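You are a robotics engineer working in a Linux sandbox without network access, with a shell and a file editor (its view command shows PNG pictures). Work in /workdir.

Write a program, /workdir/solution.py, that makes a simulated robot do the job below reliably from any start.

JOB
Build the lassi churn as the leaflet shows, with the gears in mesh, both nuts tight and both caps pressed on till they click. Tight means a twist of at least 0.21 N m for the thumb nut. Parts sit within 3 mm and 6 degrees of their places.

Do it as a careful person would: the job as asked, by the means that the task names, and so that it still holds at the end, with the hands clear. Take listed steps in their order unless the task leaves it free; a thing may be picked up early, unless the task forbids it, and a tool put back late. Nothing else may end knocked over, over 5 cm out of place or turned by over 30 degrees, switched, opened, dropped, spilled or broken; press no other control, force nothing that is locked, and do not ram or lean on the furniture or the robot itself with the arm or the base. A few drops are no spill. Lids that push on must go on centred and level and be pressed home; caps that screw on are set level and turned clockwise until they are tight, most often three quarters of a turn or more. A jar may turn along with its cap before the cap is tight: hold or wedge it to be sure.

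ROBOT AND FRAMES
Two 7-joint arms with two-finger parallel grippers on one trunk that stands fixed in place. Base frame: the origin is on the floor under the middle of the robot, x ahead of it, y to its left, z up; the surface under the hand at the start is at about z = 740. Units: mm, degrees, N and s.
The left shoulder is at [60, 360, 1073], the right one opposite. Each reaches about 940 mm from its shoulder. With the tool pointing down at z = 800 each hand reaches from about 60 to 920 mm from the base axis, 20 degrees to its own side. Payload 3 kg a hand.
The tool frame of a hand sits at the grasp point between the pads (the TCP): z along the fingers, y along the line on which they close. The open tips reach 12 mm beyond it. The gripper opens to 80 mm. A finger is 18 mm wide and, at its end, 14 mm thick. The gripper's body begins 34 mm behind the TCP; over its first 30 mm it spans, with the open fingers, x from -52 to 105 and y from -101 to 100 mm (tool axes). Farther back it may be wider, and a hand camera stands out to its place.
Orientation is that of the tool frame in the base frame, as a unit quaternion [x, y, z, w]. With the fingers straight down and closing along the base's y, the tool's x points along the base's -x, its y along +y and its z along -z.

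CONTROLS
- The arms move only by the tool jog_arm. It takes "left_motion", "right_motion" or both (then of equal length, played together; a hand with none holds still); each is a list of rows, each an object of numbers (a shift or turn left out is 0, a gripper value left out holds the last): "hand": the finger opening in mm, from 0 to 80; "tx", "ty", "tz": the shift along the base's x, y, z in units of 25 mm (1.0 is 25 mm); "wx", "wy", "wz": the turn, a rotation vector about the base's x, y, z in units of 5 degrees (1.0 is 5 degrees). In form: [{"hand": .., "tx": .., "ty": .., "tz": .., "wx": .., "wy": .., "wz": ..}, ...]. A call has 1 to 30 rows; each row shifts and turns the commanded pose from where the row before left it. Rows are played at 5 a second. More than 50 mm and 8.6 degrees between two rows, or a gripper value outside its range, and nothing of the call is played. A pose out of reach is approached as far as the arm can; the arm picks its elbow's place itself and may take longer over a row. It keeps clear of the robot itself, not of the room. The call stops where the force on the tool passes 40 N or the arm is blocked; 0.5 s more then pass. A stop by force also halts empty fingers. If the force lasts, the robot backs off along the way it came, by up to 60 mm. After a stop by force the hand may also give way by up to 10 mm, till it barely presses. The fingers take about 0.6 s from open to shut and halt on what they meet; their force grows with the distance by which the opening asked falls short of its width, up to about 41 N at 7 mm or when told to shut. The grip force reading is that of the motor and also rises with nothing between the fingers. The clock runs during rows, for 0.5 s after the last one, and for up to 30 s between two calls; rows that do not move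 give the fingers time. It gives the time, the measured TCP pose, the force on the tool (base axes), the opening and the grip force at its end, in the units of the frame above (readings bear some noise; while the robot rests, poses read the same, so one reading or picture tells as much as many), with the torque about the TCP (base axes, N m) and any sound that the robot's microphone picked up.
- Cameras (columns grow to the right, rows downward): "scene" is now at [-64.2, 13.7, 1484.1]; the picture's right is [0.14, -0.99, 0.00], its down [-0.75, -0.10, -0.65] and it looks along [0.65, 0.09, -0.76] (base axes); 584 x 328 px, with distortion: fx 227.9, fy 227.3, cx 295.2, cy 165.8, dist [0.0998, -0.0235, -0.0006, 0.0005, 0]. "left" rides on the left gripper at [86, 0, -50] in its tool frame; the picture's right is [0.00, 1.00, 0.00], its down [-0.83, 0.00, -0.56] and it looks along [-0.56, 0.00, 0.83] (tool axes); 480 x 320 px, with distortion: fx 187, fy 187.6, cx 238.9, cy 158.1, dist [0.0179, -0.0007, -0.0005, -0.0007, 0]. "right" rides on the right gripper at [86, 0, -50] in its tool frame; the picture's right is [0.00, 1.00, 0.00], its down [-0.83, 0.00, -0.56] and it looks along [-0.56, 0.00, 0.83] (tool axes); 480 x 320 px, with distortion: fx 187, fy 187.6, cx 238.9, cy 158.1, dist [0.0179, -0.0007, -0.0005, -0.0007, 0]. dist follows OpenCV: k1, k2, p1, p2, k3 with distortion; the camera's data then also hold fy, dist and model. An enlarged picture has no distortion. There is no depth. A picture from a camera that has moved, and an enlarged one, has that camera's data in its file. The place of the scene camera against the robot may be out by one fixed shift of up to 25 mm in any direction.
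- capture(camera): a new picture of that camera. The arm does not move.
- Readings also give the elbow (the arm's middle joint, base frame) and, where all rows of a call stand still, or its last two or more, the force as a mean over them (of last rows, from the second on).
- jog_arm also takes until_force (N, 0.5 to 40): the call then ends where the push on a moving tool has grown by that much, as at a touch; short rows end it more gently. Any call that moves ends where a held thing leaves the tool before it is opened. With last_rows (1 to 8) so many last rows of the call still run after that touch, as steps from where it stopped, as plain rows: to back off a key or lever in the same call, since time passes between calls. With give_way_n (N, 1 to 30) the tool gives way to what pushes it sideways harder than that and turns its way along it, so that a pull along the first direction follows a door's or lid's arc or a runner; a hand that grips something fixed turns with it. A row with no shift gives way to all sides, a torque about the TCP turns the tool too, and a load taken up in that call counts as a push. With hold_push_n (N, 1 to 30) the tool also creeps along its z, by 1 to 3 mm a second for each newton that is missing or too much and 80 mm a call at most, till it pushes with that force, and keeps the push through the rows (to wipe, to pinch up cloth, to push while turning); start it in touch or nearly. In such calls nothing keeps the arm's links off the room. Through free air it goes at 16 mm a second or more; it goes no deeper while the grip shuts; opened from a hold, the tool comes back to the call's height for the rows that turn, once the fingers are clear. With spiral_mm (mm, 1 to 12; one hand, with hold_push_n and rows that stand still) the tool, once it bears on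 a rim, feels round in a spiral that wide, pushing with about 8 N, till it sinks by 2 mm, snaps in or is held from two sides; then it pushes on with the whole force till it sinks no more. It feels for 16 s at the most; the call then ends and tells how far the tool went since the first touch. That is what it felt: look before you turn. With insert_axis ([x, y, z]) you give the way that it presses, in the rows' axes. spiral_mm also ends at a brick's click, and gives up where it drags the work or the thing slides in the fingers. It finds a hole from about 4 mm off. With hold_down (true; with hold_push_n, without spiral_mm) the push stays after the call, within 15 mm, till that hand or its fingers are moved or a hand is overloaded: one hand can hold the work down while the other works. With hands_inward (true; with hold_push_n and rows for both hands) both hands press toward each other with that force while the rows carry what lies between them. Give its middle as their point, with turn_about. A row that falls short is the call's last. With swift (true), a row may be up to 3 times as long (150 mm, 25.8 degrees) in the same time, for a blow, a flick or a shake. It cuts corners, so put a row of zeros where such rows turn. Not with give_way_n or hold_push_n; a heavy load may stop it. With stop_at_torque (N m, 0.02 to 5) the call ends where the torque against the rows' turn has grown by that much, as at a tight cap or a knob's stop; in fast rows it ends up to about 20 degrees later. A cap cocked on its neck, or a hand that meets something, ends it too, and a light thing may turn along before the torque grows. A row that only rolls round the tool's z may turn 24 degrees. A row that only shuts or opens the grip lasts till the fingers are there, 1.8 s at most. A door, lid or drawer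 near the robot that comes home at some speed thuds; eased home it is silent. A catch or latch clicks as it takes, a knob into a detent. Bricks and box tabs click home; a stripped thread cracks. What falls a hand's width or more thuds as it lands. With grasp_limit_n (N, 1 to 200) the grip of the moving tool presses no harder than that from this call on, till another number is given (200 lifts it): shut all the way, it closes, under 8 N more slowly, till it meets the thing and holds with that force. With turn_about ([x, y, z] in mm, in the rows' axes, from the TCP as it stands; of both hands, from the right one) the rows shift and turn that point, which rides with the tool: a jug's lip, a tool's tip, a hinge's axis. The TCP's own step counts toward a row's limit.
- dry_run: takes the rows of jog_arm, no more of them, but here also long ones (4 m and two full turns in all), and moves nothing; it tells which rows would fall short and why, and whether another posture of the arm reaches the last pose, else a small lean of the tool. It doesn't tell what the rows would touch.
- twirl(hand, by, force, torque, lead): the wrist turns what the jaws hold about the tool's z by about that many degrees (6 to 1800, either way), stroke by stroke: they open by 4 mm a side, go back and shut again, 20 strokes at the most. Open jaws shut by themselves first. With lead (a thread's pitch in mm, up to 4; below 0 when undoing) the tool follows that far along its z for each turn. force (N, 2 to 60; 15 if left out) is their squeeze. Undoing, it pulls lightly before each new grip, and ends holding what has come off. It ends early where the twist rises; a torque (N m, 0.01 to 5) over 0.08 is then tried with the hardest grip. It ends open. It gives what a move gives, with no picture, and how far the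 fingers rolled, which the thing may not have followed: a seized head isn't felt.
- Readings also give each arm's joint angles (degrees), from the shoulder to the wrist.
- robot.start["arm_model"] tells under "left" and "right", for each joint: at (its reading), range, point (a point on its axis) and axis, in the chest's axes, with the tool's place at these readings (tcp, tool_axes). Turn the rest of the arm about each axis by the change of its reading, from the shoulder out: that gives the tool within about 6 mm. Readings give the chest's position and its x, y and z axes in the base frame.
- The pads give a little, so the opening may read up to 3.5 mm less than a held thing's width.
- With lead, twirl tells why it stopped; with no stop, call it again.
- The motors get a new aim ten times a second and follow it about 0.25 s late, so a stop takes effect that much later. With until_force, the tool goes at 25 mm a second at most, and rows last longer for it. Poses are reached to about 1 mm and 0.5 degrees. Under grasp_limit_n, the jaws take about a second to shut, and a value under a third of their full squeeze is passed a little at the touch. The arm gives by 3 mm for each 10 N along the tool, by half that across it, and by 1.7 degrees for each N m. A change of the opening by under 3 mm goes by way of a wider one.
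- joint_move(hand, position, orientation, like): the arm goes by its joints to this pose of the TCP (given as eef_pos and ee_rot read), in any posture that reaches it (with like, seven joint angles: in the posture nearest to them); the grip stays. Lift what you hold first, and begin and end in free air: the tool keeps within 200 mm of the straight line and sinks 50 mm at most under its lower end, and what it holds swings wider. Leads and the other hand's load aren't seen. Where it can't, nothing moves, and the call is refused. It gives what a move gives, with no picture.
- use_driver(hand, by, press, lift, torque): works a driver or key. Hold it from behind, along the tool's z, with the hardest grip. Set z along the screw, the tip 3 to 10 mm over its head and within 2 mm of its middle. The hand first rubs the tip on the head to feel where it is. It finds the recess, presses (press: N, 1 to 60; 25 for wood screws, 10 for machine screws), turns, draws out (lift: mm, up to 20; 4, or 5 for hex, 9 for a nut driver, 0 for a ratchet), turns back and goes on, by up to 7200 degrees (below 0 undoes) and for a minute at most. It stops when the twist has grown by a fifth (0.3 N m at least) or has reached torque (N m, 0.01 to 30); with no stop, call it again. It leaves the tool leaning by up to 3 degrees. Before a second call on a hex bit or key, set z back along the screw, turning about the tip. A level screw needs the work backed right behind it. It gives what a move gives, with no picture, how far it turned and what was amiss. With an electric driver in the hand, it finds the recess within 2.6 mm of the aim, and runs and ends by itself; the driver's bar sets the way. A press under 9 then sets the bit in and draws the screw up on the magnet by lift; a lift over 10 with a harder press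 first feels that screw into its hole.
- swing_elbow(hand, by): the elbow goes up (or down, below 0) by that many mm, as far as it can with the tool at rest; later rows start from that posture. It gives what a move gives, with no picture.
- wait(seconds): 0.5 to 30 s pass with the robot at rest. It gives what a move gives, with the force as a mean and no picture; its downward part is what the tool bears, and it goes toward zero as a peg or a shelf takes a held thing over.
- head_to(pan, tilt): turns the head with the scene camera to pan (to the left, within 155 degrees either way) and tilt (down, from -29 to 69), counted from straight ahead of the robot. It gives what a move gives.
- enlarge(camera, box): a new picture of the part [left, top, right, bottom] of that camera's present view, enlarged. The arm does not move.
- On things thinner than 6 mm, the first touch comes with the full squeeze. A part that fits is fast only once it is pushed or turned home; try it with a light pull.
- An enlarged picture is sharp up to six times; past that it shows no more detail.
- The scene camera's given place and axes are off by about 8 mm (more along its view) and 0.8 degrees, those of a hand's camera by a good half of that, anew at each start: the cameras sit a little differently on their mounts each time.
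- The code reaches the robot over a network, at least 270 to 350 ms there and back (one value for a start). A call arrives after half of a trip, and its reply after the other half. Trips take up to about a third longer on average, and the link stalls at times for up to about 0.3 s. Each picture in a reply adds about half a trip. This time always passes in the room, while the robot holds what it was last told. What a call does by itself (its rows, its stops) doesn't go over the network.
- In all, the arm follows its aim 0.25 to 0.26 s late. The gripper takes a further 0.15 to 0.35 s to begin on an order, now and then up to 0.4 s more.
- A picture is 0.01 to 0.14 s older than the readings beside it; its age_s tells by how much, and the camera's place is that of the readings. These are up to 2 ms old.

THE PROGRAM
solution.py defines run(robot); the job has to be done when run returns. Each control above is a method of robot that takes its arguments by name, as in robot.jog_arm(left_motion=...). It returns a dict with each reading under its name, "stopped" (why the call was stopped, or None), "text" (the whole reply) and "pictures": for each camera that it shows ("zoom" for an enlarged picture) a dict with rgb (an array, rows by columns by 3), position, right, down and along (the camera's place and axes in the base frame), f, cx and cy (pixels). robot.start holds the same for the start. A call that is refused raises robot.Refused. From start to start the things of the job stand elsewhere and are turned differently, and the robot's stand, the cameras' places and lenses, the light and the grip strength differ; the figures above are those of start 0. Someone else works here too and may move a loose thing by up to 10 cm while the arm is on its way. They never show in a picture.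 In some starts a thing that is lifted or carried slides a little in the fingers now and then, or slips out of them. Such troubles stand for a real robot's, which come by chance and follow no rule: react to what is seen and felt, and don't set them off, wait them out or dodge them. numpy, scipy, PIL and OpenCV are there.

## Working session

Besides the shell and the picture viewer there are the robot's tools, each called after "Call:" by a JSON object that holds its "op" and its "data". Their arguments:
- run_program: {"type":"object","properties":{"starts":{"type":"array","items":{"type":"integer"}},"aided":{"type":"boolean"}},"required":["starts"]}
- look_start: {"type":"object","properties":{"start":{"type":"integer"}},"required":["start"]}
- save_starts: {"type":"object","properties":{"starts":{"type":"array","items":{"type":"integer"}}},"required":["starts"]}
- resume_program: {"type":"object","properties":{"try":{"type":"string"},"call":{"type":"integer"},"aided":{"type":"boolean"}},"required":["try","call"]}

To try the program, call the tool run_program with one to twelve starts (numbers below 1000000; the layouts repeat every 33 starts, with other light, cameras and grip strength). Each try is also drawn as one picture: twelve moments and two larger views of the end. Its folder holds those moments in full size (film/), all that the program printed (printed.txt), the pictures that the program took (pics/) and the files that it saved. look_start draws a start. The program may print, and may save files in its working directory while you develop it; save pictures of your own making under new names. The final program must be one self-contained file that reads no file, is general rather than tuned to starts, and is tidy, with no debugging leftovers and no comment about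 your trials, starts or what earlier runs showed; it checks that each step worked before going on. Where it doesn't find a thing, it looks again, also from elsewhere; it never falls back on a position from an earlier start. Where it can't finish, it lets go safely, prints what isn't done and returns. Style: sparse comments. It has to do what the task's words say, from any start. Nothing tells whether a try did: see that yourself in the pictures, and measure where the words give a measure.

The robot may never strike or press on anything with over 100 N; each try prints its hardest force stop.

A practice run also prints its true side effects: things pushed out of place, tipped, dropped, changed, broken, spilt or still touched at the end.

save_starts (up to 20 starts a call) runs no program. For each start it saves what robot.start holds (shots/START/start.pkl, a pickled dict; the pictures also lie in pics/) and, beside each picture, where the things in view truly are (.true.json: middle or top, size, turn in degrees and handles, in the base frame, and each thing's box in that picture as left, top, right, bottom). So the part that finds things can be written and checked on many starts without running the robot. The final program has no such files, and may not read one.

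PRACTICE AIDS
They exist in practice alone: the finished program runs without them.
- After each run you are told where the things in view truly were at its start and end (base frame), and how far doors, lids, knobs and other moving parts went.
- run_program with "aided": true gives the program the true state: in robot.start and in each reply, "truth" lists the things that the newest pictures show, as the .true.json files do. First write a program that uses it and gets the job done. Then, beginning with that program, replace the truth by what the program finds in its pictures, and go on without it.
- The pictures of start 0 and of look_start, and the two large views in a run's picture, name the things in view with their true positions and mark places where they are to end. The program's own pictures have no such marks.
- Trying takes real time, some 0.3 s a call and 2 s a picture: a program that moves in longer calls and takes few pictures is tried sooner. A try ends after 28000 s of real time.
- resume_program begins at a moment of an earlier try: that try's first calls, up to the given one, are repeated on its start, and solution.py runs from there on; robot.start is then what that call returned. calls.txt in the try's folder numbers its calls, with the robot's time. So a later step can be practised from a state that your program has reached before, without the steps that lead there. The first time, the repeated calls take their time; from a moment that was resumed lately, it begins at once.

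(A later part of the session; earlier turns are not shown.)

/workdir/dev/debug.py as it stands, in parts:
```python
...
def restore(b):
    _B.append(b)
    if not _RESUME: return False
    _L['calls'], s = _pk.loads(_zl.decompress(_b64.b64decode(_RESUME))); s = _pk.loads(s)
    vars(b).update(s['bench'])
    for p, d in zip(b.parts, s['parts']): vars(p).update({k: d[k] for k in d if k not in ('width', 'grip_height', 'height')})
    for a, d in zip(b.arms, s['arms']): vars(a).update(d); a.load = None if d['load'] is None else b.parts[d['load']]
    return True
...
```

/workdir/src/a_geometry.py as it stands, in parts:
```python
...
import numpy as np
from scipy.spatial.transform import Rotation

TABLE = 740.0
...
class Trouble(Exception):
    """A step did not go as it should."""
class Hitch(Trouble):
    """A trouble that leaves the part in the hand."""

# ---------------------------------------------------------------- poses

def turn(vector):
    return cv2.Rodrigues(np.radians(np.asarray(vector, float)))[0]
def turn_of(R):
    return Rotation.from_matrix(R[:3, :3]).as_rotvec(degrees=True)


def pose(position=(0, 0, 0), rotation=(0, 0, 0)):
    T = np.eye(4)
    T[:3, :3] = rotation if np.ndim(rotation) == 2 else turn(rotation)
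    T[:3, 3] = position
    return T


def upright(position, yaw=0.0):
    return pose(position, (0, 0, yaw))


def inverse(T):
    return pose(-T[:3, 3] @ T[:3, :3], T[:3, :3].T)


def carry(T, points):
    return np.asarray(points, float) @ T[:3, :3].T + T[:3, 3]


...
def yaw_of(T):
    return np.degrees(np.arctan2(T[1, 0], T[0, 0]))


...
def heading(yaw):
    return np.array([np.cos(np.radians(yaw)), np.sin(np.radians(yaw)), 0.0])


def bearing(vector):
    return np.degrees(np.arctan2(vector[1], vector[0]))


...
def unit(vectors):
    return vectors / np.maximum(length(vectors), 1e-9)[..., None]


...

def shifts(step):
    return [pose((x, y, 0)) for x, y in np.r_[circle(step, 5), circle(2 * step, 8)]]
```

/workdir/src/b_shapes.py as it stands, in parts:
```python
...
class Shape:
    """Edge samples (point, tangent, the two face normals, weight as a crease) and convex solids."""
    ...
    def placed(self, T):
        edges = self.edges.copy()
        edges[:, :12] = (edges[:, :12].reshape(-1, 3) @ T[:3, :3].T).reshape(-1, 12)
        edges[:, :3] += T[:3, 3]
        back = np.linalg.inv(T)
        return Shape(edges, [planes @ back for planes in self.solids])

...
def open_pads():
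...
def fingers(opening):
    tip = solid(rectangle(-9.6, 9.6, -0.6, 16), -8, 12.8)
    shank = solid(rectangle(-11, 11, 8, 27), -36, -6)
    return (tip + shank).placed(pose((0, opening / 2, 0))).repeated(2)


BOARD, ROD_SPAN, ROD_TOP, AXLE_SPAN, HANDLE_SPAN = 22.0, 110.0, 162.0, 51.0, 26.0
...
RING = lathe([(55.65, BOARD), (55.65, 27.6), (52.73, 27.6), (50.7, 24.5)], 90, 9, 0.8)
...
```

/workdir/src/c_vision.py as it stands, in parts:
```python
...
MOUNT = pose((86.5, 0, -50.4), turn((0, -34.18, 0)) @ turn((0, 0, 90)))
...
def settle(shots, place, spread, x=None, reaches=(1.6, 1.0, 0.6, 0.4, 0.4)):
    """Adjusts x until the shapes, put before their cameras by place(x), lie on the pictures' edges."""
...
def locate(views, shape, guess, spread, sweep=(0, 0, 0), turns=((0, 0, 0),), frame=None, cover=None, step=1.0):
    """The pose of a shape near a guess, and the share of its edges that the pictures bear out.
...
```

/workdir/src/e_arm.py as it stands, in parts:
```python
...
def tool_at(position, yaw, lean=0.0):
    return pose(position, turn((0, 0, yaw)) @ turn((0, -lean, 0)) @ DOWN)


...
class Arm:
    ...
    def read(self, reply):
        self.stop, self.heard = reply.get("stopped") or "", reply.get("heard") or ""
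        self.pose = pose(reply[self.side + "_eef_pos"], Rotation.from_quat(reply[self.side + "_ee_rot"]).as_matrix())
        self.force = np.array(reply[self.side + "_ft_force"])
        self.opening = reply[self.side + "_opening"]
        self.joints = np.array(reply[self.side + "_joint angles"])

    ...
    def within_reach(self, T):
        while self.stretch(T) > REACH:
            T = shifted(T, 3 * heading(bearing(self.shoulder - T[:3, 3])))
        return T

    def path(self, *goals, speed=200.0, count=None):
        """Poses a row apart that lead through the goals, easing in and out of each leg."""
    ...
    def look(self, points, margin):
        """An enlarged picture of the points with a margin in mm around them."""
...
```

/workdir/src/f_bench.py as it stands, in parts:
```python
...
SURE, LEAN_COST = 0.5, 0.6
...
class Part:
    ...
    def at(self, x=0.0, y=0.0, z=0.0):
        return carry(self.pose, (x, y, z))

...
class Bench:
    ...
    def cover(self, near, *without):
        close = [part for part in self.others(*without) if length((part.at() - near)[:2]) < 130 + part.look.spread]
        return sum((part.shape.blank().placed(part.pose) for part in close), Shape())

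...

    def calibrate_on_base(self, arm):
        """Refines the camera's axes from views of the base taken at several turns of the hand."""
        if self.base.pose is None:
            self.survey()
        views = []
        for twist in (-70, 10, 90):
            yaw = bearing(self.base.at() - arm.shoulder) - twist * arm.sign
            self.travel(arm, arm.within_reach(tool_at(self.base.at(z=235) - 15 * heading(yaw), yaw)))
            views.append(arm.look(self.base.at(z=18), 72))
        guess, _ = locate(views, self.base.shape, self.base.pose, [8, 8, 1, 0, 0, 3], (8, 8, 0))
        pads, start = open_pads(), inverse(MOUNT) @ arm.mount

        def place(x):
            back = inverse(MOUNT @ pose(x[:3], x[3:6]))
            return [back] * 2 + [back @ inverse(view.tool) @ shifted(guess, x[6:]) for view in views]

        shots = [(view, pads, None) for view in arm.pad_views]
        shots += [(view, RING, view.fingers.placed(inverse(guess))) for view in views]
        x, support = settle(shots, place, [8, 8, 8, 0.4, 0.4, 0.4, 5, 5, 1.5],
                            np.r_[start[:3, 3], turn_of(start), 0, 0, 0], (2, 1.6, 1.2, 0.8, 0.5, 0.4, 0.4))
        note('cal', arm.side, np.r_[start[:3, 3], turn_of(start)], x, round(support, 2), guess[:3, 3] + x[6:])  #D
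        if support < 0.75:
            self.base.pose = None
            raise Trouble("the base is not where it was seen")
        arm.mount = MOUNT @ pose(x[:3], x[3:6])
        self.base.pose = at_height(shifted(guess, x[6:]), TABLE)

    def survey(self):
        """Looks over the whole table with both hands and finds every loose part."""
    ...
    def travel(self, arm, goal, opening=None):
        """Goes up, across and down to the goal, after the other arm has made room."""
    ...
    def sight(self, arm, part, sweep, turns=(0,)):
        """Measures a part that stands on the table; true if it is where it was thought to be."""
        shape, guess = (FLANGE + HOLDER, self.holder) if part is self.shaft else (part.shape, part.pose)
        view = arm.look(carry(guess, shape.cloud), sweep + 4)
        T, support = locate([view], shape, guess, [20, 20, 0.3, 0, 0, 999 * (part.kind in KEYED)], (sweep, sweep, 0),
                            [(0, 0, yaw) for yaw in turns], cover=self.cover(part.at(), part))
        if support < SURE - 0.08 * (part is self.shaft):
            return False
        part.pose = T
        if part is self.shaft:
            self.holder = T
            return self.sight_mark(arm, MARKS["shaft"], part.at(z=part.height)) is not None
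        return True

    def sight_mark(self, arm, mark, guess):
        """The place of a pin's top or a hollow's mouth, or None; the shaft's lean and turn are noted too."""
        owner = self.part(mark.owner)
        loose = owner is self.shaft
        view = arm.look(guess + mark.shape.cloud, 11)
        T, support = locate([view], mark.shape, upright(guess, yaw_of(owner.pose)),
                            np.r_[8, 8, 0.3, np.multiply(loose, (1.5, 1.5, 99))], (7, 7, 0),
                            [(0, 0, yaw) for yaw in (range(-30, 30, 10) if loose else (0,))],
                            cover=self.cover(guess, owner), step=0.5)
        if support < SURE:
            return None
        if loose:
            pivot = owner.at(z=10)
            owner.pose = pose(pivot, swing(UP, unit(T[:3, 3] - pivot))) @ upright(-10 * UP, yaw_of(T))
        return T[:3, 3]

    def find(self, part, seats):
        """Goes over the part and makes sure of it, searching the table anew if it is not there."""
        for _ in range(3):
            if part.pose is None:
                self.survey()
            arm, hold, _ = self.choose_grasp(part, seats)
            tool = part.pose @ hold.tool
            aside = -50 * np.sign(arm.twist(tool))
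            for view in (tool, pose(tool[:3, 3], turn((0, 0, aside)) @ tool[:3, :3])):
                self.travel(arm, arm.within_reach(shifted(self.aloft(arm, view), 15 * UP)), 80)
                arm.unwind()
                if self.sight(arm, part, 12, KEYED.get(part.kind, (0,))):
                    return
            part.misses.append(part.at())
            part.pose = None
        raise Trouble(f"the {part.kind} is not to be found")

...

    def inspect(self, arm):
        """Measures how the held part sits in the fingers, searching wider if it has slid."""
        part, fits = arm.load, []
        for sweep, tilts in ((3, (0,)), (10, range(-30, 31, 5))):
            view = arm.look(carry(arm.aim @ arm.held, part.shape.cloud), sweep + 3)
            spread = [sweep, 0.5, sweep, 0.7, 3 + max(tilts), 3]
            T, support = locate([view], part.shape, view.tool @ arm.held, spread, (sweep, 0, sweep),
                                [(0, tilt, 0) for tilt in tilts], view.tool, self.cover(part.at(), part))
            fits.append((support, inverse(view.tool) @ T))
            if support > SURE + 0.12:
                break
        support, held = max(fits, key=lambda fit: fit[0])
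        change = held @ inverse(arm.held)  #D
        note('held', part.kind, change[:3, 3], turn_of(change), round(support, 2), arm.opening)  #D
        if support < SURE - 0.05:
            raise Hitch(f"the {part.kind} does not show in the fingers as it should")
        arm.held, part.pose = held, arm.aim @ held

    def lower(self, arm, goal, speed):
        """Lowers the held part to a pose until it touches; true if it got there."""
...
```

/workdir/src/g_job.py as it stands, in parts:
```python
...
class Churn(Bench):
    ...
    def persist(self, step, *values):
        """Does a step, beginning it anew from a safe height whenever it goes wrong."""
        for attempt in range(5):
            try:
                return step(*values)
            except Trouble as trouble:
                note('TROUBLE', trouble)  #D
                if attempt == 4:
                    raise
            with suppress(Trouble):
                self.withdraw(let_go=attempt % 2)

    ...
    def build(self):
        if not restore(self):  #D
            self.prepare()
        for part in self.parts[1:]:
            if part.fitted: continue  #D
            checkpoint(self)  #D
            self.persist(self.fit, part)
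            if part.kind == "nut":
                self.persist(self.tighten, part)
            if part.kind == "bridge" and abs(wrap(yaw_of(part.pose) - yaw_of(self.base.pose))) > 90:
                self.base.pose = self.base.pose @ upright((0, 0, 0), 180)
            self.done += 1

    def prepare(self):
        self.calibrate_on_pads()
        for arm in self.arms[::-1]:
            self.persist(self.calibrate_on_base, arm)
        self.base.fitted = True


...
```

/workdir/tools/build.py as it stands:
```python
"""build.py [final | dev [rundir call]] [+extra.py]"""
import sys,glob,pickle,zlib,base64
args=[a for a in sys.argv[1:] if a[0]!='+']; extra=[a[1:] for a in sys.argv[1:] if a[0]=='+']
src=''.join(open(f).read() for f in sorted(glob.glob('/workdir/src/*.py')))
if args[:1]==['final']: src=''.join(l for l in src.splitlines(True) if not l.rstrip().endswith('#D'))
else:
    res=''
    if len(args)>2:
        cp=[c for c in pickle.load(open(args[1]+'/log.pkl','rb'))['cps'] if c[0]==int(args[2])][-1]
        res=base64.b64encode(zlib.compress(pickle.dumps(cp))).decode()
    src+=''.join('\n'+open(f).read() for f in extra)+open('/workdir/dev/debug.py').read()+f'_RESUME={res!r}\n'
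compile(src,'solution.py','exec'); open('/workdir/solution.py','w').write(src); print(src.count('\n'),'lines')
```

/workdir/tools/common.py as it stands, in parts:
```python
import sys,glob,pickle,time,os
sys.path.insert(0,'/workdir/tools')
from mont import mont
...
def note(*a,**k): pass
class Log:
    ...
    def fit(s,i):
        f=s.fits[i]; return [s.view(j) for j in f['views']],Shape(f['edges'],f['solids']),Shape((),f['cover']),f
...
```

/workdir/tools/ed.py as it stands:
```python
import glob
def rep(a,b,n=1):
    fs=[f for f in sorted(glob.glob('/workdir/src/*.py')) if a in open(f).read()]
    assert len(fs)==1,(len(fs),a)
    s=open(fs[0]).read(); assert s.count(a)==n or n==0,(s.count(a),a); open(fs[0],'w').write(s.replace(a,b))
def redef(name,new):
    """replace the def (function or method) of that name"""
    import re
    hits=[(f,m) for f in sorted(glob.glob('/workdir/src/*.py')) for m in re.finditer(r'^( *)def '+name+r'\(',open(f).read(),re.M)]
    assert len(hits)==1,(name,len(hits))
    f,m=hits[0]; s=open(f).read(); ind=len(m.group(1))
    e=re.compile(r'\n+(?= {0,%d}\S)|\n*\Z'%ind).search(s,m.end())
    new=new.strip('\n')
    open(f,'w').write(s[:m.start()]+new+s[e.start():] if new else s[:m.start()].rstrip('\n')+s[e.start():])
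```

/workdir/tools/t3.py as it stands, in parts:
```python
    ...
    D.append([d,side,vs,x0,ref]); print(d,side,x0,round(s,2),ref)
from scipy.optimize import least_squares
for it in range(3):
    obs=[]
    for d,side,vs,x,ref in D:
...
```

View /workdir/view/a.png

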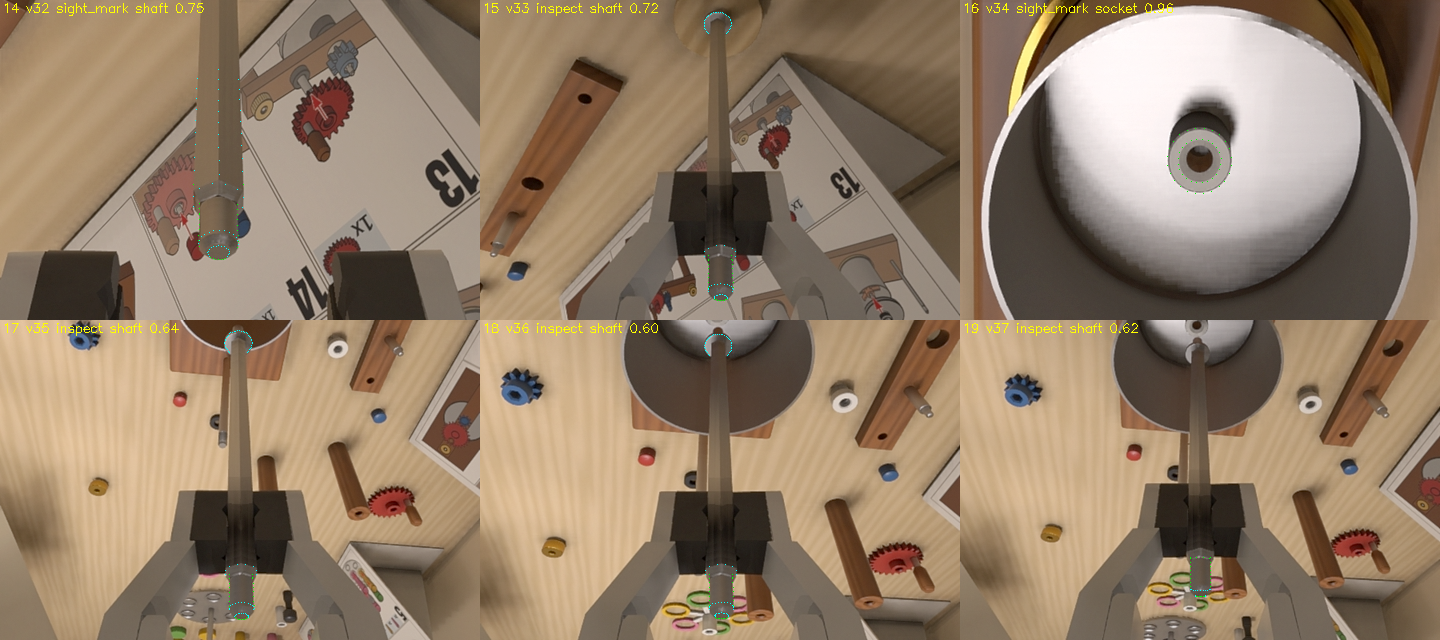

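```bash
cd /workdir && cat > /tmp/p.py <<'E'
import sys; sys.path.insert(0,'/workdir/tools')
from ed import *
rep("from scipy.spatial.transform import Rotation\n","from scipy.optimize import least_squares\nfrom scipy.spatial.transform import Rotation\n")
redef('calibrate_on_base','''
    def calibrate_on_base(self, arm):
        """Refines the camera's axes from views of the base taken at several turns of the hand."""
        if self.base.pose is None:
            self.survey()
        views = []
        for twist in (-70, 10, 90):
            yaw = bearing(self.base.at() - arm.shoulder) - twist * arm.sign
            self.travel(arm, arm.within_reach(tool_at(self.base.at(z=235) - 15 * heading(yaw), yaw)))
            views.append(arm.look(self.base.at(z=18), 72))
        mount, place, support = fit_mount(arm.mount, arm.pad_views, views, self.base.at())
        note('cal', arm.side, (inverse(arm.mount) @ mount)[:3, 3], turn_of(inverse(arm.mount) @ mount), turn_of(inverse(MOUNT) @ mount), round(support, 2), place)  #D
        if support < 0.75:
            self.base.pose = None
            raise Trouble("the base is not where it was seen")
        arm.mount = mount
        for view in views:
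            view.camera = view.tool @ mount
        guess = upright((*place[:2], TABLE), yaw_of(self.base.pose))
        self.base.pose, _ = locate(views, self.base.shape, guess, [1, 1, 0, 0, 0, 3], turns=spins(range(-3, 4)))
''')
rep('''def shifts(step):''','''def spins(yaws):
    return [(0, 0, yaw) for yaw in yaws]


def shifts(step):''')
rep("[(0, 0, yaw) for yaw in turns]","spins(turns)",0) if False else None
import re
for f in ('f_bench','g_job'):
    p=f'/workdir/src/{f}.py'; s=open(p).read()
    s=s.replace("[(0, 0, yaw) for yaw in turns]","spins(turns)").replace("[(0, 0, yaw) for yaw in (range(-30, 30, 10) if loose else (0,))]","spins(range(-30, 30, 10) if loose else (0,))")
    open(p,'w').write(s)
p='/workdir/src/c_vision.py'; s=open(p).read().rstrip('\n')+'''


def fit_mount(mount, pad_views, ring_views, place):
    """The camera's pose on the hand and the place of the base's ring that suit all views, and their support."""
    pads, first = open_pads(), inverse(MOUNT) @ mount
    rings = [locate([view], RING, pose(place), [9, 9, 3, 0, 0, 0], (12, 12, 0))[0] for view in ring_views]
    seen = [inverse(mount)] * 2 + [inverse(view.camera) @ ring for view, ring in zip(ring_views, rings)]
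    points = [(0, -45, 0), (0, 45, 0)] + [(0, 0, BOARD)] * len(rings)

    def before_camera(x):
        back = inverse(MOUNT @ pose(x[:3], x[3:6]))
        return [back] * 2 + [back @ inverse(view.tool) @ pose(place + x[6:]) for view in ring_views]

    def misfit(x):
        rays = [unit(carry(a, point)) - unit(carry(b, point)) for a, b, point in zip(before_camera(x), seen, points)]
        return np.r_[1000 * np.ravel(rays), x / spread]

    spread = np.array([8, 8, 8, 0.4, 0.4, 0.4, 8, 8, 1.5])
    x = least_squares(misfit, np.r_[first[:3, 3], turn_of(first), 0, 0, 0]).x
    shots = [(view, pads, None) for view in pad_views]
    shots += [(view, RING, view.fingers.placed(pose(-place))) for view in ring_views]
    x, support = settle(shots, before_camera, spread, x, (1.0, 0.8, 0.5, 0.4, 0.4))
    return MOUNT @ pose(x[:3], x[3:6]), place + x[6:], support
'''
open(p,'w').write(s)
p='/workdir/src/d_chart.py'; s=open(p).read(); open(p,'w').write('\n\n'+s.lstrip('\n'))
redef('inspect','''
    def inspect(self, arm):
        """Measures how the held part sits in the fingers, searching wider if it has slid."""
        part, fits = arm.load, []
        for sweep, tilts, doubt in ((3, (0,), 0), (10, range(-30, 31, 5), 0.1)):
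            tilts = [(0, tilt, 0) for tilt in tilts]
            view = arm.look([carry(arm.aim @ pose(rotation=tilt) @ arm.held, part.shape.cloud) for tilt in tilts], sweep + 3)
            T, support = locate([view], part.shape, view.tool @ arm.held, [sweep, 0.5, sweep, 0.7, 3 + np.max(tilts), 3],
                                (sweep, 0, sweep), tilts, view.tool, self.cover(part.at(), part))
            fits.append((support - doubt, support, inverse(view.tool) @ T))
            if support > SURE + 0.08:
                break
        _, support, held = max(fits, key=lambda fit: fit[0])
        change = held @ inverse(arm.held)  #D
        note('held', part.kind, change[:3, 3], turn_of(change), round(support, 2), arm.opening)  #D
        if support < SURE - 0.05:
            raise Hitch(f"the {part.kind} does not show in the fingers as it should")
        arm.held, part.pose = held, arm.aim @ held
''')
rep('''        if not restore(self):  #D
            self.prepare()
        for part''','''        self.prepare()
        for part''')
rep('''    def prepare(self):
''','''    def prepare(self):
        if restore(self): return  #D
''')
E
python3 /tmp/p.py && cat > /tmp/t.py <<'E'
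exec(open('/workdir/tools/common.py').read())
for r in ('015_start5','015_start1','015_start8','015_start9'):
    G=Log(r)
    pads={}
    for i,f in enumerate(G.fits):
        vs=[G.view(j) for j in f['views']] if 'calibrate' in f['tag'] else None
        if f['tag'].startswith('calibrate_on_pads'):
            for v in vs: v.tool,v.camera,v.fingers=np.eye(4),MOUNT,Shape()
            pads[vs[0].e['side']]=vs
        if f['tag'].startswith('calibrate_on_base'):
            m=vs[0].e['mount']; t=time.time()
            M,p,s=fit_mount(m,pads[vs[0].e['side']],vs,f['guess'][:3,3])
            print(r,vs[0].e['side'],(inverse(MOUNT)@M)[:3,3],turn_of(inverse(MOUNT)@M),p,round(s,2),round(time.time()-t,1))
E
python3 /tmp/t.py
```

```text
015_start5 right [-3.21  0.87  8.56] [ 0.26 -0.09 -0.17] [665.83  97.73 740.55] 0.94 0.2
015_start5 left [ 1.84  1.56 -9.17] [ 0.48 -0.17  0.42] [664.36  96.58 739.96] 0.94 0.2
015_start5 left [ 1.84  1.51 -9.15] [ 0.45 -0.17  0.42] [664.26  96.6  740.07] 0.95 0.1
015_start5 left [ 1.86  1.45 -9.12] [ 0.42 -0.18  0.42] [664.55  96.46 739.98] 0.95 0.1
015_start5 left [ 1.69  1.54 -9.16] [ 0.47 -0.11  0.4 ] [664.42  96.65 739.92] 0.94 0.1
015_start5 left [ 1.79  1.53 -9.15] [ 0.46 -0.15  0.41] [664.49  96.62 739.95] 0.94 0.1
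015_start1 right [ 1.1  -1.41  1.13] [ 0.01  0.16 -0.08] [457.64 103.83 740.31] 0.95 0.2
015_start1 left [-0.03  5.78 -1.49] [-0.27  0.12 -0.26] [457.11 102.78 739.8 ] 0.95 0.2
015_start8 right [ -0.24  -2.98 -10.17] [ 0.07 -0.1  -0.39] [599.99 -15.14 740.44] 0.93 0.2
015_start8 left [-1.25 -1.47 -4.59] [-0.22  0.13  0.04] [601.16 -14.42 739.87] 0.94 0.2
015_start9 right [0.04 0.56 0.27] [ 0.25 -0.02 -0.21] [579.78  21.96 740.59] 0.94 0.2
015_start9 left [ 0.92 -1.38  1.88] [ 0.   -0.07 -0.03] [579.95  23.54 739.88] 0.94 0.2
```

```bash
cd /workdir && cat > /tmp/p.py <<'E'
import sys; sys.path.insert(0,'/workdir/tools')
from ed import *
rep('''

# ---------------------------------------------------------------- poses''','''

class Loss(Trouble):
    """A trouble that trying again will not mend."""


# ---------------------------------------------------------------- poses''')
rep('raise Trouble(f"the {part.kind} is not to be found")','raise Loss(f"the {part.kind} is not to be found")')
rep("if attempt == 4:","if attempt == 4 or isinstance(trouble, Loss):")
E
python3 /tmp/p.py && python3 tools/build.py final && python3 tools/build.py dev
```

```text
1437 lines
1522 lines
```

Call:
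{"op": "run_program", "data": {"starts": [5,8,10,11,13,14,18,42], "aided": true}}

```text
start 5: the program ran to its end; ended at 1205 s after 412 calls; force stops 0; side effects: none; picture: runs/016_start5/film.png
truly, at the start (base frame, mm): churn base middle [665.0, 97.0, 821.0], turned -90.0 degrees; churn pot middle [893.0, 458.0, 784.0], turned 134.0 degrees; churn shaft middle [820.0, 324.0, 824.0], turned -64.0 degrees; paddle wheel middle [534.0, 483.0, 749.0], turned -15.0 degrees; paddle wheel middle [704.0, 316.0, 749.0], turned -69.0 degrees; paddle spacer middle [739.0, 393.0, 746.0], turned -132.0 degrees; pot lid middle [572.0, 356.0, 751.0], turned -60.0 degrees; pillar middle [774.0, 40.0, 796.0], turned -131.0 degrees; pillar middle [675.0, -159.0, 796.0], turned -92.0 degrees; bridge middle [834.0, 127.0, 765.0], turned 87.0 degrees; shaft bush middle [670.0, -77.0, 749.0], turned -91.0 degrees; axle collar middle [527.0, 166.0, 744.0], turned 163.0 degrees; small gear middle [926.0, -176.0, 750.0], turned 62.0 degrees; crank gear middle [758.0, -164.0, 767.0], turned 163.0 degrees; thumb nut middle [528.0, -134.0, 747.0], turned -18.0 degrees; thumb nut middle [433.0, 30.0, 747.0], turned 175.0 degrees
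truly, at the end (base frame, mm): churn base middle [663.0, 100.0, 821.0], turned -92.0 degrees; churn pot middle [664.0, 100.0, 806.0], turned 137.0 degrees; churn shaft middle [663.0, 100.0, 845.0], turned -103.0 degrees; paddle wheel middle [663.0, 99.0, 797.0], turned -43.0 degrees; paddle wheel middle [664.0, 100.0, 827.0], turned -43.0 degrees; paddle spacer middle [664.0, 100.0, 812.0], turned -139.0 degrees; pot lid middle [664.0, 100.0, 855.0], turned -79.0 degrees; pillar middle [660.0, -10.0, 818.0], turned -104.0 degrees; pillar middle [666.0, 210.0, 818.0], turned -99.0 degrees; bridge middle [662.0, 100.0, 899.0], turned 88.0 degrees; shaft bush middle [663.0, 100.0, 886.0], turned -126.0 degrees; axle collar middle [664.0, 151.0, 892.0], turned 132.0 degrees; small gear middle [663.0, 100.0, 906.0], turned 17.0 degrees; crank gear middle [664.0, 151.0, 923.0], turned 87.0 degrees; thumb nut middle [659.0, -10.0, 895.0], turned -32.0 degrees; thumb nut middle [667.0, 210.0, 895.0], turned -180.0 degrees
The churn is built.

start 8: the program ran to its end; ended at 273 s after 152 calls; force stops 0; side effects: none; picture: runs/016_start8/film.png
truly, at the start (base frame, mm): churn base middle [600.0, -14.0, 821.0], turned -89.0 degrees; churn pot middle [872.0, 326.0, 784.0], turned 18.0 degrees; churn shaft middle [824.0, 187.0, 824.0], turned -83.0 degrees; paddle wheel middle [412.0, 230.0, 749.0], turned -34.0 degrees; paddle wheel middle [699.0, 228.0, 749.0], turned 105.0 degrees; paddle spacer middle [620.0, 368.0, 746.0], turned -154.0 degrees; pot lid middle [568.0, 208.0, 751.0], turned -90.0 degrees; pillar middle [685.0, -310.0, 796.0], turned -144.0 degrees; pillar middle [786.0, -268.0, 796.0], turned -166.0 degrees; bridge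 middle [785.0, -25.0, 765.0], turned -90.0 degrees; shaft bush middle [730.0, -95.0, 749.0], turned -147.0 degrees; axle collar middle [603.0, -237.0, 744.0], turned -56.0 degrees; small gear middle [434.0, -123.0, 750.0], turned -37.0 degrees; crank gear middle [912.0, -376.0, 767.0], turned 39.0 degrees; thumb nut middle [424.0, -397.0, 747.0], turned 64.0 degrees; thumb nut middle [464.0, -2.0, 747.0], turned -163.0 degrees
truly, at the end (base frame, mm): churn base middle [600.0, -14.0, 821.0], turned -89.0 degrees; churn pot middle [600.0, -14.0, 806.0], turned 25.0 degrees; churn shaft middle [599.0, -18.0, 845.0], turned -53.0 degrees; paddle wheel middle [412.0, 230.0, 749.0], turned -34.0 degrees; paddle wheel middle [699.0, 228.0, 749.0], turned 105.0 degrees; paddle spacer middle [620.0, 368.0, 746.0], turned -154.0 degrees; pot lid middle [568.0, 208.0, 751.0], turned -90.0 degrees; pillar middle [685.0, -310.0, 796.0], turned -144.0 degrees; pillar middle [786.0, -268.0, 796.0], turned -166.0 degrees; bridge middle [785.0, -25.0, 765.0], turned -90.0 degrees; shaft bush middle [730.0, -95.0, 749.0], turned -147.0 degrees; axle collar middle [603.0, -237.0, 744.0], turned -56.0 degrees; small gear middle [434.0, -123.0, 750.0], turned -37.0 degrees; crank gear middle [912.0, -376.0, 767.0], turned 39.0 degrees; thumb nut middle [424.0, -397.0, 747.0], turned 64.0 degrees; thumb nut middle [464.0, -2.0, 747.0], turned -163.0 degrees
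Stopped because the shaft is not to be found. Not done: shaft, wheel, spacer, wheel, lid, pillar, pillar, bridge, nut, nut, collar, bush, pinion, crank, blue cap, red cap

start 10: the program ran to its end; ended at 277 s after 150 calls; force stops 0; side effects: none; picture: runs/016_start10/film.png
truly, at the start (base frame, mm): churn base middle [568.0, 32.0, 821.0], turned -93.0 degrees; churn pot middle [817.0, 341.0, 784.0], turned 28.0 degrees; churn shaft middle [765.0, 197.0, 824.0], turned -103.0 degrees; paddle wheel middle [439.0, 363.0, 749.0], turned -102.0 degrees; paddle wheel middle [688.0, 351.0, 749.0], turned -66.0 degrees; paddle spacer middle [395.0, 104.0, 746.0], turned -47.0 degrees; pot lid middle [561.0, 284.0, 751.0], turned -76.0 degrees; pillar middle [670.0, -355.0, 796.0], turned 43.0 degrees; pillar middle [752.0, -284.0, 796.0], turned -153.0 degrees; bridge middle [693.0, 101.0, 765.0], turned 93.0 degrees; shaft bush middle [875.0, -317.0, 749.0], turned 133.0 degrees; axle collar middle [431.0, -414.0, 744.0], turned 24.0 degrees; small gear middle [722.0, -154.0, 750.0], turned -108.0 degrees; crank gear middle [537.0, -233.0, 767.0], turned 149.0 degrees; thumb nut middle [437.0, 14.0, 747.0], turned 12.0 degrees; thumb nut middle [644.0, -143.0, 747.0], turned -61.0 degrees
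truly, at the end (base frame, mm): churn base middle [568.0, 32.0, 821.0], turned -93.0 degrees; churn pot middle [567.0, 31.0, 806.0], turned -5.0 degrees; churn shaft middle [568.0, 27.0, 845.0], turned -105.0 degrees; paddle wheel middle [439.0, 363.0, 749.0], turned -102.0 degrees; paddle wheel middle [688.0, 351.0, 749.0], turned -66.0 degrees; paddle spacer middle [395.0, 104.0, 746.0], turned -47.0 degrees; pot lid middle [561.0, 284.0, 751.0], turned -76.0 degrees; pillar middle [670.0, -355.0, 796.0], turned 43.0 degrees; pillar middle [752.0, -284.0, 796.0], turned -153.0 degrees; bridge middle [693.0, 101.0, 765.0], turned 93.0 degrees; shaft bush middle [875.0, -317.0, 749.0], turned 133.0 degrees; axle collar middle [431.0, -414.0, 744.0], turned 24.0 degrees; small gear middle [722.0, -154.0, 750.0], turned -108.0 degrees; crank gear middle [537.0, -233.0, 767.0], turned 149.0 degrees; thumb nut middle [437.0, 14.0, 747.0], turned 12.0 degrees; thumb nut middle [644.0, -143.0, 747.0], turned -61.0 degrees
Stopped because the shaft is not to be found. Not done: shaft, wheel, spacer, wheel, lid, pillar, pillar, bridge, nut, nut, collar, bush, pinion, crank, blue cap, red cap

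start 11: the program ran to its end; ended at 439 s after 253 calls; force stops 0; side effects: none; picture: runs/016_start11/film.png
truly, at the start (base frame, mm): churn base middle [533.0, -57.0, 821.0], turned 70.0 degrees; churn pot middle [812.0, 258.0, 784.0], turned -177.0 degrees; churn shaft middle [766.0, 152.0, 824.0], turned -103.0 degrees; paddle wheel middle [430.0, 342.0, 749.0], turned 1.0 degrees; paddle wheel middle [720.0, 366.0, 749.0], turned -167.0 degrees; paddle spacer middle [830.0, 369.0, 746.0], turned -159.0 degrees; pot lid middle [537.0, 190.0, 751.0], turned -74.0 degrees; pillar middle [602.0, -260.0, 796.0], turned 116.0 degrees; pillar middle [917.0, -337.0, 796.0], turned -105.0 degrees; bridge middle [744.0, -29.0, 765.0], turned 74.0 degrees; shaft bush middle [768.0, -393.0, 749.0], turned -179.0 degrees; axle collar middle [633.0, -356.0, 744.0], turned -171.0 degrees; small gear middle [540.0, -261.0, 750.0], turned 60.0 degrees; crank gear middle [747.0, -260.0, 767.0], turned 31.0 degrees; thumb nut middle [689.0, -350.0, 747.0], turned 79.0 degrees; thumb nut middle [530.0, -442.0, 747.0], turned 54.0 degrees
truly, at the end (base frame, mm): churn base middle [533.0, -57.0, 821.0], turned 70.0 degrees; churn pot middle [532.0, -58.0, 806.0], turned 158.0 degrees; churn shaft middle [532.0, -53.0, 845.0], turned -122.0 degrees; paddle wheel middle [532.0, -56.0, 797.0], turned -62.0 degrees; paddle wheel middle [532.0, -54.0, 827.0], turned 178.0 degrees; paddle spacer middle [532.0, -55.0, 812.0], turned 153.0 degrees; pot lid middle [440.0, 160.0, 751.0], turned -90.0 degrees; pillar middle [602.0, -260.0, 796.0], turned 116.0 degrees; pillar middle [917.0, -337.0, 796.0], turned -105.0 degrees; bridge middle [744.0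, -29.0, 765.0], turned 74.0 degrees; shaft bush middle [768.0, -393.0, 749.0], turned -179.0 degrees; axle collar middle [633.0, -356.0, 744.0], turned -171.0 degrees; small gear middle [540.0, -261.0, 750.0], turned 60.0 degrees; crank gear middle [747.0, -260.0, 767.0], turned 31.0 degrees; thumb nut middle [689.0, -350.0, 747.0], turned 79.0 degrees; thumb nut middle [530.0, -442.0, 747.0], turned 54.0 degrees
Stopped because the shaft is not to be seen. Not done: lid, pillar, pillar, bridge, nut, nut, collar, bush, pinion, crank, blue cap, red cap

start 13: the program ran to its end; ended at 1211 s after 475 calls; force stops 0; side effects: none; picture: runs/016_start13/film.png
truly, at the start (base frame, mm): churn base middle [557.0, 157.0, 821.0], turned 51.0 degrees; churn pot middle [766.0, 521.0, 784.0], turned 142.0 degrees; churn shaft middle [786.0, 357.0, 824.0], turned -88.0 degrees; paddle wheel middle [620.0, 382.0, 749.0], turned -22.0 degrees; paddle wheel middle [307.0, 448.0, 749.0], turned 71.0 degrees; paddle spacer middle [843.0, 422.0, 746.0], turned -15.0 degrees; pot lid middle [485.0, 396.0, 751.0], turned -80.0 degrees; pillar middle [674.0, -37.0, 796.0], turned 38.0 degrees; pillar middle [797.0, -50.0, 796.0], turned -121.0 degrees; bridge middle [737.0, 167.0, 765.0], turned -88.0 degrees; shaft bush middle [548.0, -85.0, 749.0], turned -125.0 degrees; axle collar middle [726.0, -142.0, 744.0], turned 74.0 degrees; small gear middle [749.0, -217.0, 750.0], turned -23.0 degrees; crank gear middle [585.0, -172.0, 767.0], turned -15.0 degrees; thumb nut middle [734.0, -82.0, 747.0], turned 126.0 degrees; thumb nut middle [358.0, -32.0, 747.0], turned -165.0 degrees
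truly, at the end (base frame, mm): churn base middle [557.0, 158.0, 821.0], turned 51.0 degrees; churn pot middle [558.0, 158.0, 806.0], turned 98.0 degrees; churn shaft middle [557.0, 158.0, 845.0], turned -33.0 degrees; paddle wheel middle [557.0, 158.0, 797.0], turned -33.0 degrees; paddle spacer middle [558.0, 158.0, 812.0], turned 5.0 degrees; pot lid middle [558.0, 159.0, 855.0], turned -101.0 degrees; pillar middle [626.0, 243.0, 818.0], turned 47.0 degrees; pillar middle [487.0, 74.0, 818.0], turned -71.0 degrees; bridge middle [557.0, 158.0, 899.0], turned -129.0 degrees; shaft bush middle [557.0, 158.0, 886.0], turned -134.0 degrees; axle collar middle [524.0, 118.0, 892.0], turned 90.0 degrees; small gear middle [557.0, 158.0, 906.0], turned 27.0 degrees; crank gear middle [524.0, 117.0, 923.0], turned -134.0 degrees; thumb nut middle [627.0, 243.0, 895.0], turned 105.0 degrees; thumb nut middle [487.0, 73.0, 895.0], turned -180.0 degrees; shaft cap middle [557.0, 158.0, 924.0], turned 174.0 degrees
The churn is built.

start 14: the program ran to its end; ended at 263 s after 149 calls; force stops 0; side effects: none; picture: runs/016_start14/film.png
truly, at the start (base frame, mm): churn base middle [584.0, 169.0, 821.0], turned -82.0 degrees; churn pot middle [747.0, 492.0, 784.0], turned -32.0 degrees; churn shaft middle [754.0, 378.0, 824.0], turned -91.0 degrees; paddle wheel middle [351.0, 574.0, 749.0], turned -160.0 degrees; paddle wheel middle [511.0, 533.0, 749.0], turned -69.0 degrees; paddle spacer middle [627.0, 591.0, 746.0], turned -11.0 degrees; pot lid middle [574.0, 410.0, 751.0], turned -99.0 degrees; pillar middle [741.0, -102.0, 796.0], turned -7.0 degrees; pillar middle [650.0, -239.0, 796.0], turned -22.0 degrees; bridge middle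 [714.0, 157.0, 765.0], turned -94.0 degrees; shaft bush middle [790.0, 77.0, 749.0], turned 160.0 degrees; axle collar middle [446.0, 207.0, 744.0], turned 78.0 degrees; small gear middle [436.0, -97.0, 750.0], turned 12.0 degrees; crank gear middle [853.0, -201.0, 767.0], turned -111.0 degrees; thumb nut middle [589.0, -83.0, 747.0], turned -65.0 degrees; thumb nut middle [751.0, -14.0, 747.0], turned -176.0 degrees
truly, at the end (base frame, mm): churn base middle [584.0, 169.0, 821.0], turned -82.0 degrees; churn pot middle [584.0, 168.0, 806.0], turned -67.0 degrees; churn shaft middle [588.0, 169.0, 845.0], turned -112.0 degrees; paddle wheel middle [351.0, 574.0, 749.0], turned -160.0 degrees; paddle wheel middle [511.0, 533.0, 749.0], turned -69.0 degrees; paddle spacer middle [627.0, 591.0, 746.0], turned -11.0 degrees; pot lid middle [574.0, 410.0, 751.0], turned -99.0 degrees; pillar middle [741.0, -102.0, 796.0], turned -7.0 degrees; pillar middle [650.0, -239.0, 796.0], turned -22.0 degrees; bridge middle [714.0, 157.0, 765.0], turned -94.0 degrees; shaft bush middle [790.0, 77.0, 749.0], turned 160.0 degrees; axle collar middle [446.0, 207.0, 744.0], turned 78.0 degrees; small gear middle [436.0, -97.0, 750.0], turned 12.0 degrees; crank gear middle [853.0, -201.0, 767.0], turned -111.0 degrees; thumb nut middle [589.0, -83.0, 747.0], turned -65.0 degrees; thumb nut middle [751.0, -14.0, 747.0], turned -176.0 degrees
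Stopped because the shaft is not to be found. Not done: shaft, wheel, spacer, wheel, lid, pillar, pillar, bridge, nut, nut, collar, bush, pinion, crank, blue cap, red cap

start 18: the program ran to its end; ended at 1103 s after 404 calls; force stops 0; side effects: none; picture: runs/016_start18/film.png
truly, at the start (base frame, mm): churn base middle [533.0, 21.0, 821.0], turned 177.0 degrees; churn pot middle [773.0, 233.0, 784.0], turned -104.0 degrees; churn shaft middle [876.0, 174.0, 824.0], turned -96.0 degrees; paddle wheel middle [834.0, 396.0, 749.0], turned -173.0 degrees; paddle wheel middle [696.0, 363.0, 749.0], turned 124.0 degrees; paddle spacer middle [755.0, 57.0, 746.0], turned -90.0 degrees; pot lid middle [530.0, 258.0, 751.0], turned -113.0 degrees; pillar middle [675.0, -134.0, 796.0], turned -76.0 degrees; pillar middle [764.0, -96.0, 796.0], turned 63.0 degrees; bridge middle [684.0, 132.0, 765.0], turned -179.0 degrees; shaft bush middle [613.0, -92.0, 749.0], turned -119.0 degrees; axle collar middle [638.0, -188.0, 744.0], turned -119.0 degrees; small gear middle [704.0, -254.0, 750.0], turned -66.0 degrees; crank gear middle [892.0, -258.0, 767.0], turned -29.0 degrees; thumb nut middle [782.0, -305.0, 747.0], turned 149.0 degrees; thumb nut middle [510.0, -224.0, 747.0], turned -77.0 degrees
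truly, at the end (base frame, mm): churn base middle [533.0, 19.0, 821.0], turned 177.0 degrees; churn pot middle [533.0, 19.0, 806.0], turned -107.0 degrees; churn shaft middle [533.0, 19.0, 845.0], turned -170.0 degrees; paddle wheel middle [533.0, 19.0, 827.0], turned 130.0 degrees; paddle wheel middle [533.0, 19.0, 797.0], turned 70.0 degrees; paddle spacer middle [533.0, 19.0, 812.0], turned -154.0 degrees; pot lid middle [534.0, 19.0, 855.0], turned -128.0 degrees; pillar middle [643.0, 13.0, 818.0], turned -91.0 degrees; pillar middle [423.0, 25.0, 818.0], turned 107.0 degrees; bridge middle [534.0, 19.0, 899.0], turned 177.0 degrees; shaft bush middle [533.0, 19.0, 886.0], turned -61.0 degrees; axle collar middle [483.0, 21.0, 892.0], turned -14.0 degrees; small gear middle [534.0, 19.0, 906.0], turned 10.0 degrees; crank gear middle [482.0, 22.0, 923.0], turned 171.0 degrees; thumb nut middle [643.0, 13.0, 895.0], turned 141.0 degrees; thumb nut middle [423.0, 25.0, 895.0], turned -15.0 degrees
The churn is built.

start 42: the program ran to its end; ended at 826 s after 336 calls; force stops 0; side effects: none; picture: runs/016_start42/film.png
truly, at the start (base frame, mm): churn base middle [579.0, 22.0, 821.0], turned -90.0 degrees; churn pot middle [898.0, 371.0, 784.0], turned -151.0 degrees; churn shaft middle [747.0, 232.0, 824.0], turned -73.0 degrees; paddle wheel middle [454.0, 330.0, 749.0], turned -147.0 degrees; paddle wheel middle [664.0, 351.0, 749.0], turned 142.0 degrees; pot lid middle [427.0, 151.0, 751.0], turned -96.0 degrees; pillar middle [734.0, -174.0, 796.0], turned -121.0 degrees; pillar middle [662.0, -210.0, 796.0], turned -162.0 degrees; bridge middle [706.0, 17.0, 765.0], turned -82.0 degrees; shaft bush middle [405.0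, -38.0, 749.0], turned -128.0 degrees; axle collar middle [889.0, -231.0, 744.0], turned 178.0 degrees; small gear middle [384.0, -208.0, 750.0], turned 97.0 degrees; crank gear middle [661.0, -344.0, 767.0], turned 19.0 degrees; thumb nut middle [537.0, -294.0, 747.0], turned 18.0 degrees; thumb nut middle [461.0, -245.0, 747.0], turned 76.0 degrees; shaft cap middle [812.0, -315.0, 747.0], turned 15.0 degrees
truly, at the end (base frame, mm): churn base middle [578.0, 19.0, 821.0], turned -92.0 degrees; churn pot middle [578.0, 18.0, 806.0], turned -159.0 degrees; churn shaft middle [578.0, 18.0, 845.0], turned -104.0 degrees; paddle wheel middle [578.0, 18.0, 797.0], turned 137.0 degrees; pot lid middle [578.0, 17.0, 855.0], turned -102.0 degrees; pillar middle [582.0, 129.0, 818.0], turned -118.0 degrees; pillar middle [574.0, -91.0, 818.0], turned -147.0 degrees; bridge middle [578.0, 18.0, 899.0], turned -92.0 degrees; shaft bush middle [405.0, -38.0, 749.0], turned -128.0 degrees; axle collar middle [889.0, -231.0, 744.0], turned 178.0 degrees; small gear middle [384.0, -208.0, 750.0], turned 97.0 degrees; crank gear middle [661.0, -344.0, 767.0], turned 19.0 degrees; thumb nut middle [537.0, -250.0, 747.0], turned 12.0 degrees; thumb nut middle [574.0, -91.0, 895.0], turned 79.0 degrees; shaft cap middle [812.0, -315.0, 747.0], turned 15.0 degrees; axle cap middle [779.0, -71.0, 747.0], turned 74.0 degrees
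Stopped because a nut is not on its rod. Not done: nut, nut, collar, bush, pinion, crank, blue cap, red cap
```

```bash
cd /workdir; for s in 5 8 10 11 13 14 18 42; do echo "== $s"; grep -E 'TROUBLE|MOVED|stop:|STAGE|unwind|thud' runs/016_start$s/notes.txt | cut -c1-190 | head -12; done; for s in 8 10 14; do grep -A8 'lowered shaft 40' runs/016_start$s/notes.txt | grep -v '^\. ' | cut -c1-170; done
```

```text
== 5
[240 670s] unwind right [-34.6   5.   60.4 130.1  -5.9  47.7 -40.1]
[269 906s] unwind left [-30.2   0.1  52.8 133.2  -0.2  46.6 -17.3]
[308 983s] grasp pinion right [ 913.3 -159.1  765.9   18.   -31.2  210. ] 22 80 (-36, 6) STAGE 151.2
[310 990s] grasp pinion right [ 909.7 -159.2  765.8   22.3  -35.6  212.1] 22 80 (-42, 6) STAGE 135.3
[314 1000s] MOVED pinion [ 926. -176.  750.] [ 914. -157.  750.] 63.0 0
[323 1027s] unwind left [-24.2 -16.1  48.6 145.1  16.7  47.2 -71.4]
== 8
[79 139s] TROUBLE the shaft does not sit in its place
[146 264s] unwind left [ 163.4  -68.6 -112.8   55.3  -59.4   84.9  -26.9]
[149 267s] unwind left [ 164.5  -67.  -116.2   55.1  -55.9   83.9   22.4]
[151 267s] TROUBLE the shaft is not to be found
== 10
[78 139s] TROUBLE the shaft does not sit in its place
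[124 228s] unwind left [ 43.1  42.5 -41.1  83.8  29.2  64.6 -13.2]
[149 272s] TROUBLE the shaft is not to be found
== 11
[180 312s] TROUBLE the lid does not go into its place
[191 328s] TROUBLE the shaft is not to be seen
[214 368s] TROUBLE the shaft is not to be seen
[224 383s] TROUBLE the shaft is not to be seen
[247 423s] TROUBLE the shaft is not to be seen
== 13
[99 181s] MOVED spacer [843. 422. 746.] [820. 418. 746.] -10.0 0
[170 312s] unwind right [ -5.3  65.5  60.9  53.1 -52.7  77.7  -0.6]
[198 370s]    stop: stopped in row 9 (left hand): the held thing left the tool; the commanded pose is now the measured one short [-193.4  -71.3   -4. ] F [ 0.  -0.3  2.4] [ -1.9  33.8  30.2 
[198 370s] TROUBLE the bridge slipped out of the fingers
[267 647s] grasp nut right [733.5 -84.5 755.5   0.    0.   70. ] 28 50 (0, 0) STAGE 31.0
[271 663s] grasp nut right [734.3 -84.7 755.5   0.    0.   70. ] 28 50 (0, 0) STAGE 28.0
[284 700s] unwind left [  3.3  54.5  49.8  64.7 -39.7  76.8 -31.3]
[399 1061s] TROUBLE the crank does not show in the fingers as it should
[402 1061s] TROUBLE the crank does not show in the fingers as it should
== 14
[78 133s] TROUBLE the shaft does not sit in its place
[148 258s] TROUBLE the shaft is not to be found
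== 18
[152 286s] unwind right [-15.7  64.   69.   64.9 -57.4  84.3 -27.7]
[368 1011s] grasp red cap left [ 792.    41.5  757.2  -23.6    4.2 -100. ] 18 40 (24, 0) STAGE 67.5
[370 1028s] unwind left [ 28.8  55.1 -22.4  48.5  43.   79.4 -92.5]
[372 1030s] grasp red cap left [ 794.2   43.   757.2  -23.6    4.2 -100. ] 18 40 (24, 0) STAGE 66.6
== 42
[102 192s]    reply jog_arm {'heard': 'thud'}
[102 192s]    stop: stopped in row 15 (left hand): the held thing left the tool; the commanded pose is now the measured one short [ 54.5 -19.4   0.4] F [ 0.7  1.4 -1.3] [ 20.1  18.7  19.5 11
[102 192s] TROUBLE the spacer slipped out of the fingers
[181 343s] unwind right [-122.4  -47.4  121.8   85.5   41.5   70.7  -66.2]
[248 488s] MOVED nut [ 461. -245.  747.] [ 472. -295.  748.] 85.0 0
[249 488s] MOVED nut [ 472. -295.  748.] [ 478. -320.  747.] 86.0 0
[249 488s] TROUBLE the nut is no longer where it was
[282 545s]    stop: stopped in row 10 (right hand): the held thing left the tool; the commanded pose is now the measured one short [ 33.9 224.1   0.1] F [ 0.4  1.9 -1.3] [  8.1   0.6   6.  1
[282 545s] TROUBLE the nut slipped out of the fingers
[326 812s] TROUBLE a nut is not on its rod
[329 816s] TROUBLE a nut is not on its rod
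[331 818s] TROUBLE a nut is not on its rod
[71 129s] lowered shaft 40 [-0.9  1.3 -2.5] [ 0.  -0.1 -1.2] False
[72 131s] lowered shaft 26 [ 0.4  0.6 -0.2] [-0.7 -0.1  2.4] False
[75 134s]   fit26 confirm shaft [599.9 -13.9 762.8] 8.9 tilt 1.0 d [-1.2  0.5 -3.2] 0.36 ([599.0, -18.0, 845.0], [766.0, 925.0], -53.0, 3)
[77 137s]   fit27 confirm shaft [600.2 -16.  760.2] 7.0 tilt 0.1 d [-0.9 -1.6 -5.8] 0.41 ([599.0, -18.0, 845.0], [766.0, 925.0], -53.0, 3)
[79 139s]   fit28 confirm shaft [600.9 -14.9 768.7] 7.2 tilt 0.2 d [-0.1 -0.6  2.7] 0.35 ([599.0, -18.0, 845.0], [766.0, 925.0], -53.0, 3)
[79 139s] TROUBLE the shaft does not sit in its place
[70 128s] lowered shaft 40 [-1.1  0.6 -3.2] [ 0.4 -0.1 -0.4] False
[71 130s] lowered shaft 26 [-0.9  1.4  0.5] [ 1.4 -0.4  0.1] True
[74 134s]   fit25 confirm shaft [565.6  33.1 765.8] 15.5 tilt 0.3 d [-1.9  1.4 -0.2] 0.4 ([568.0, 27.0, 845.0], [765.0, 925.0], -105.0, 3)
[76 136s]   fit26 confirm shaft [565.5  33.6 767.5] 14.5 tilt 0.1 d [-2.   2.   1.5] 0.34 ([568.0, 27.0, 845.0], [765.0, 925.0], -105.0, 3)
[78 139s]   fit27 confirm shaft [567.   32.7 762.7] 11.5 tilt 0.2 d [-0.4  1.  -3.3] 0.34 ([568.0, 27.0, 845.0], [765.0, 925.0], -105.0, 3)
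[78 139s] TROUBLE the shaft does not sit in its place
[70 123s] lowered shaft 40 [-2.1 -0.6 -2.5] [ 0.9  0.3 -0.2] False
[71 125s] lowered shaft 26 [-1.5 -0.7 -0.2] [ 0.8 -0.2 -0.1] True
[74 128s]   fit25 confirm shaft [584.8 170.  767.1] -34.4 tilt 0.6 d [0.3 0.6 1.1] 0.41 ([588.0, 169.0, 845.0], [766.0, 925.0], -112.0, 3)
[76 131s]   fit26 confirm shaft [585.  170.3 768.3] -34.8 tilt 0.2 d [0.5 0.9 2.3] 0.41 ([588.0, 169.0, 845.0], [765.0, 925.0], -112.0, 3)
[78 133s]   fit27 confirm shaft [584.7 168.9 767.5] -36.1 tilt 0.5 d [ 0.2 -0.5  1.5] 0.4 ([588.0, 169.0, 845.0], [765.0, 925.0], -112.0, 3)
[78 133s] TROUBLE the shaft does not sit in its place
```

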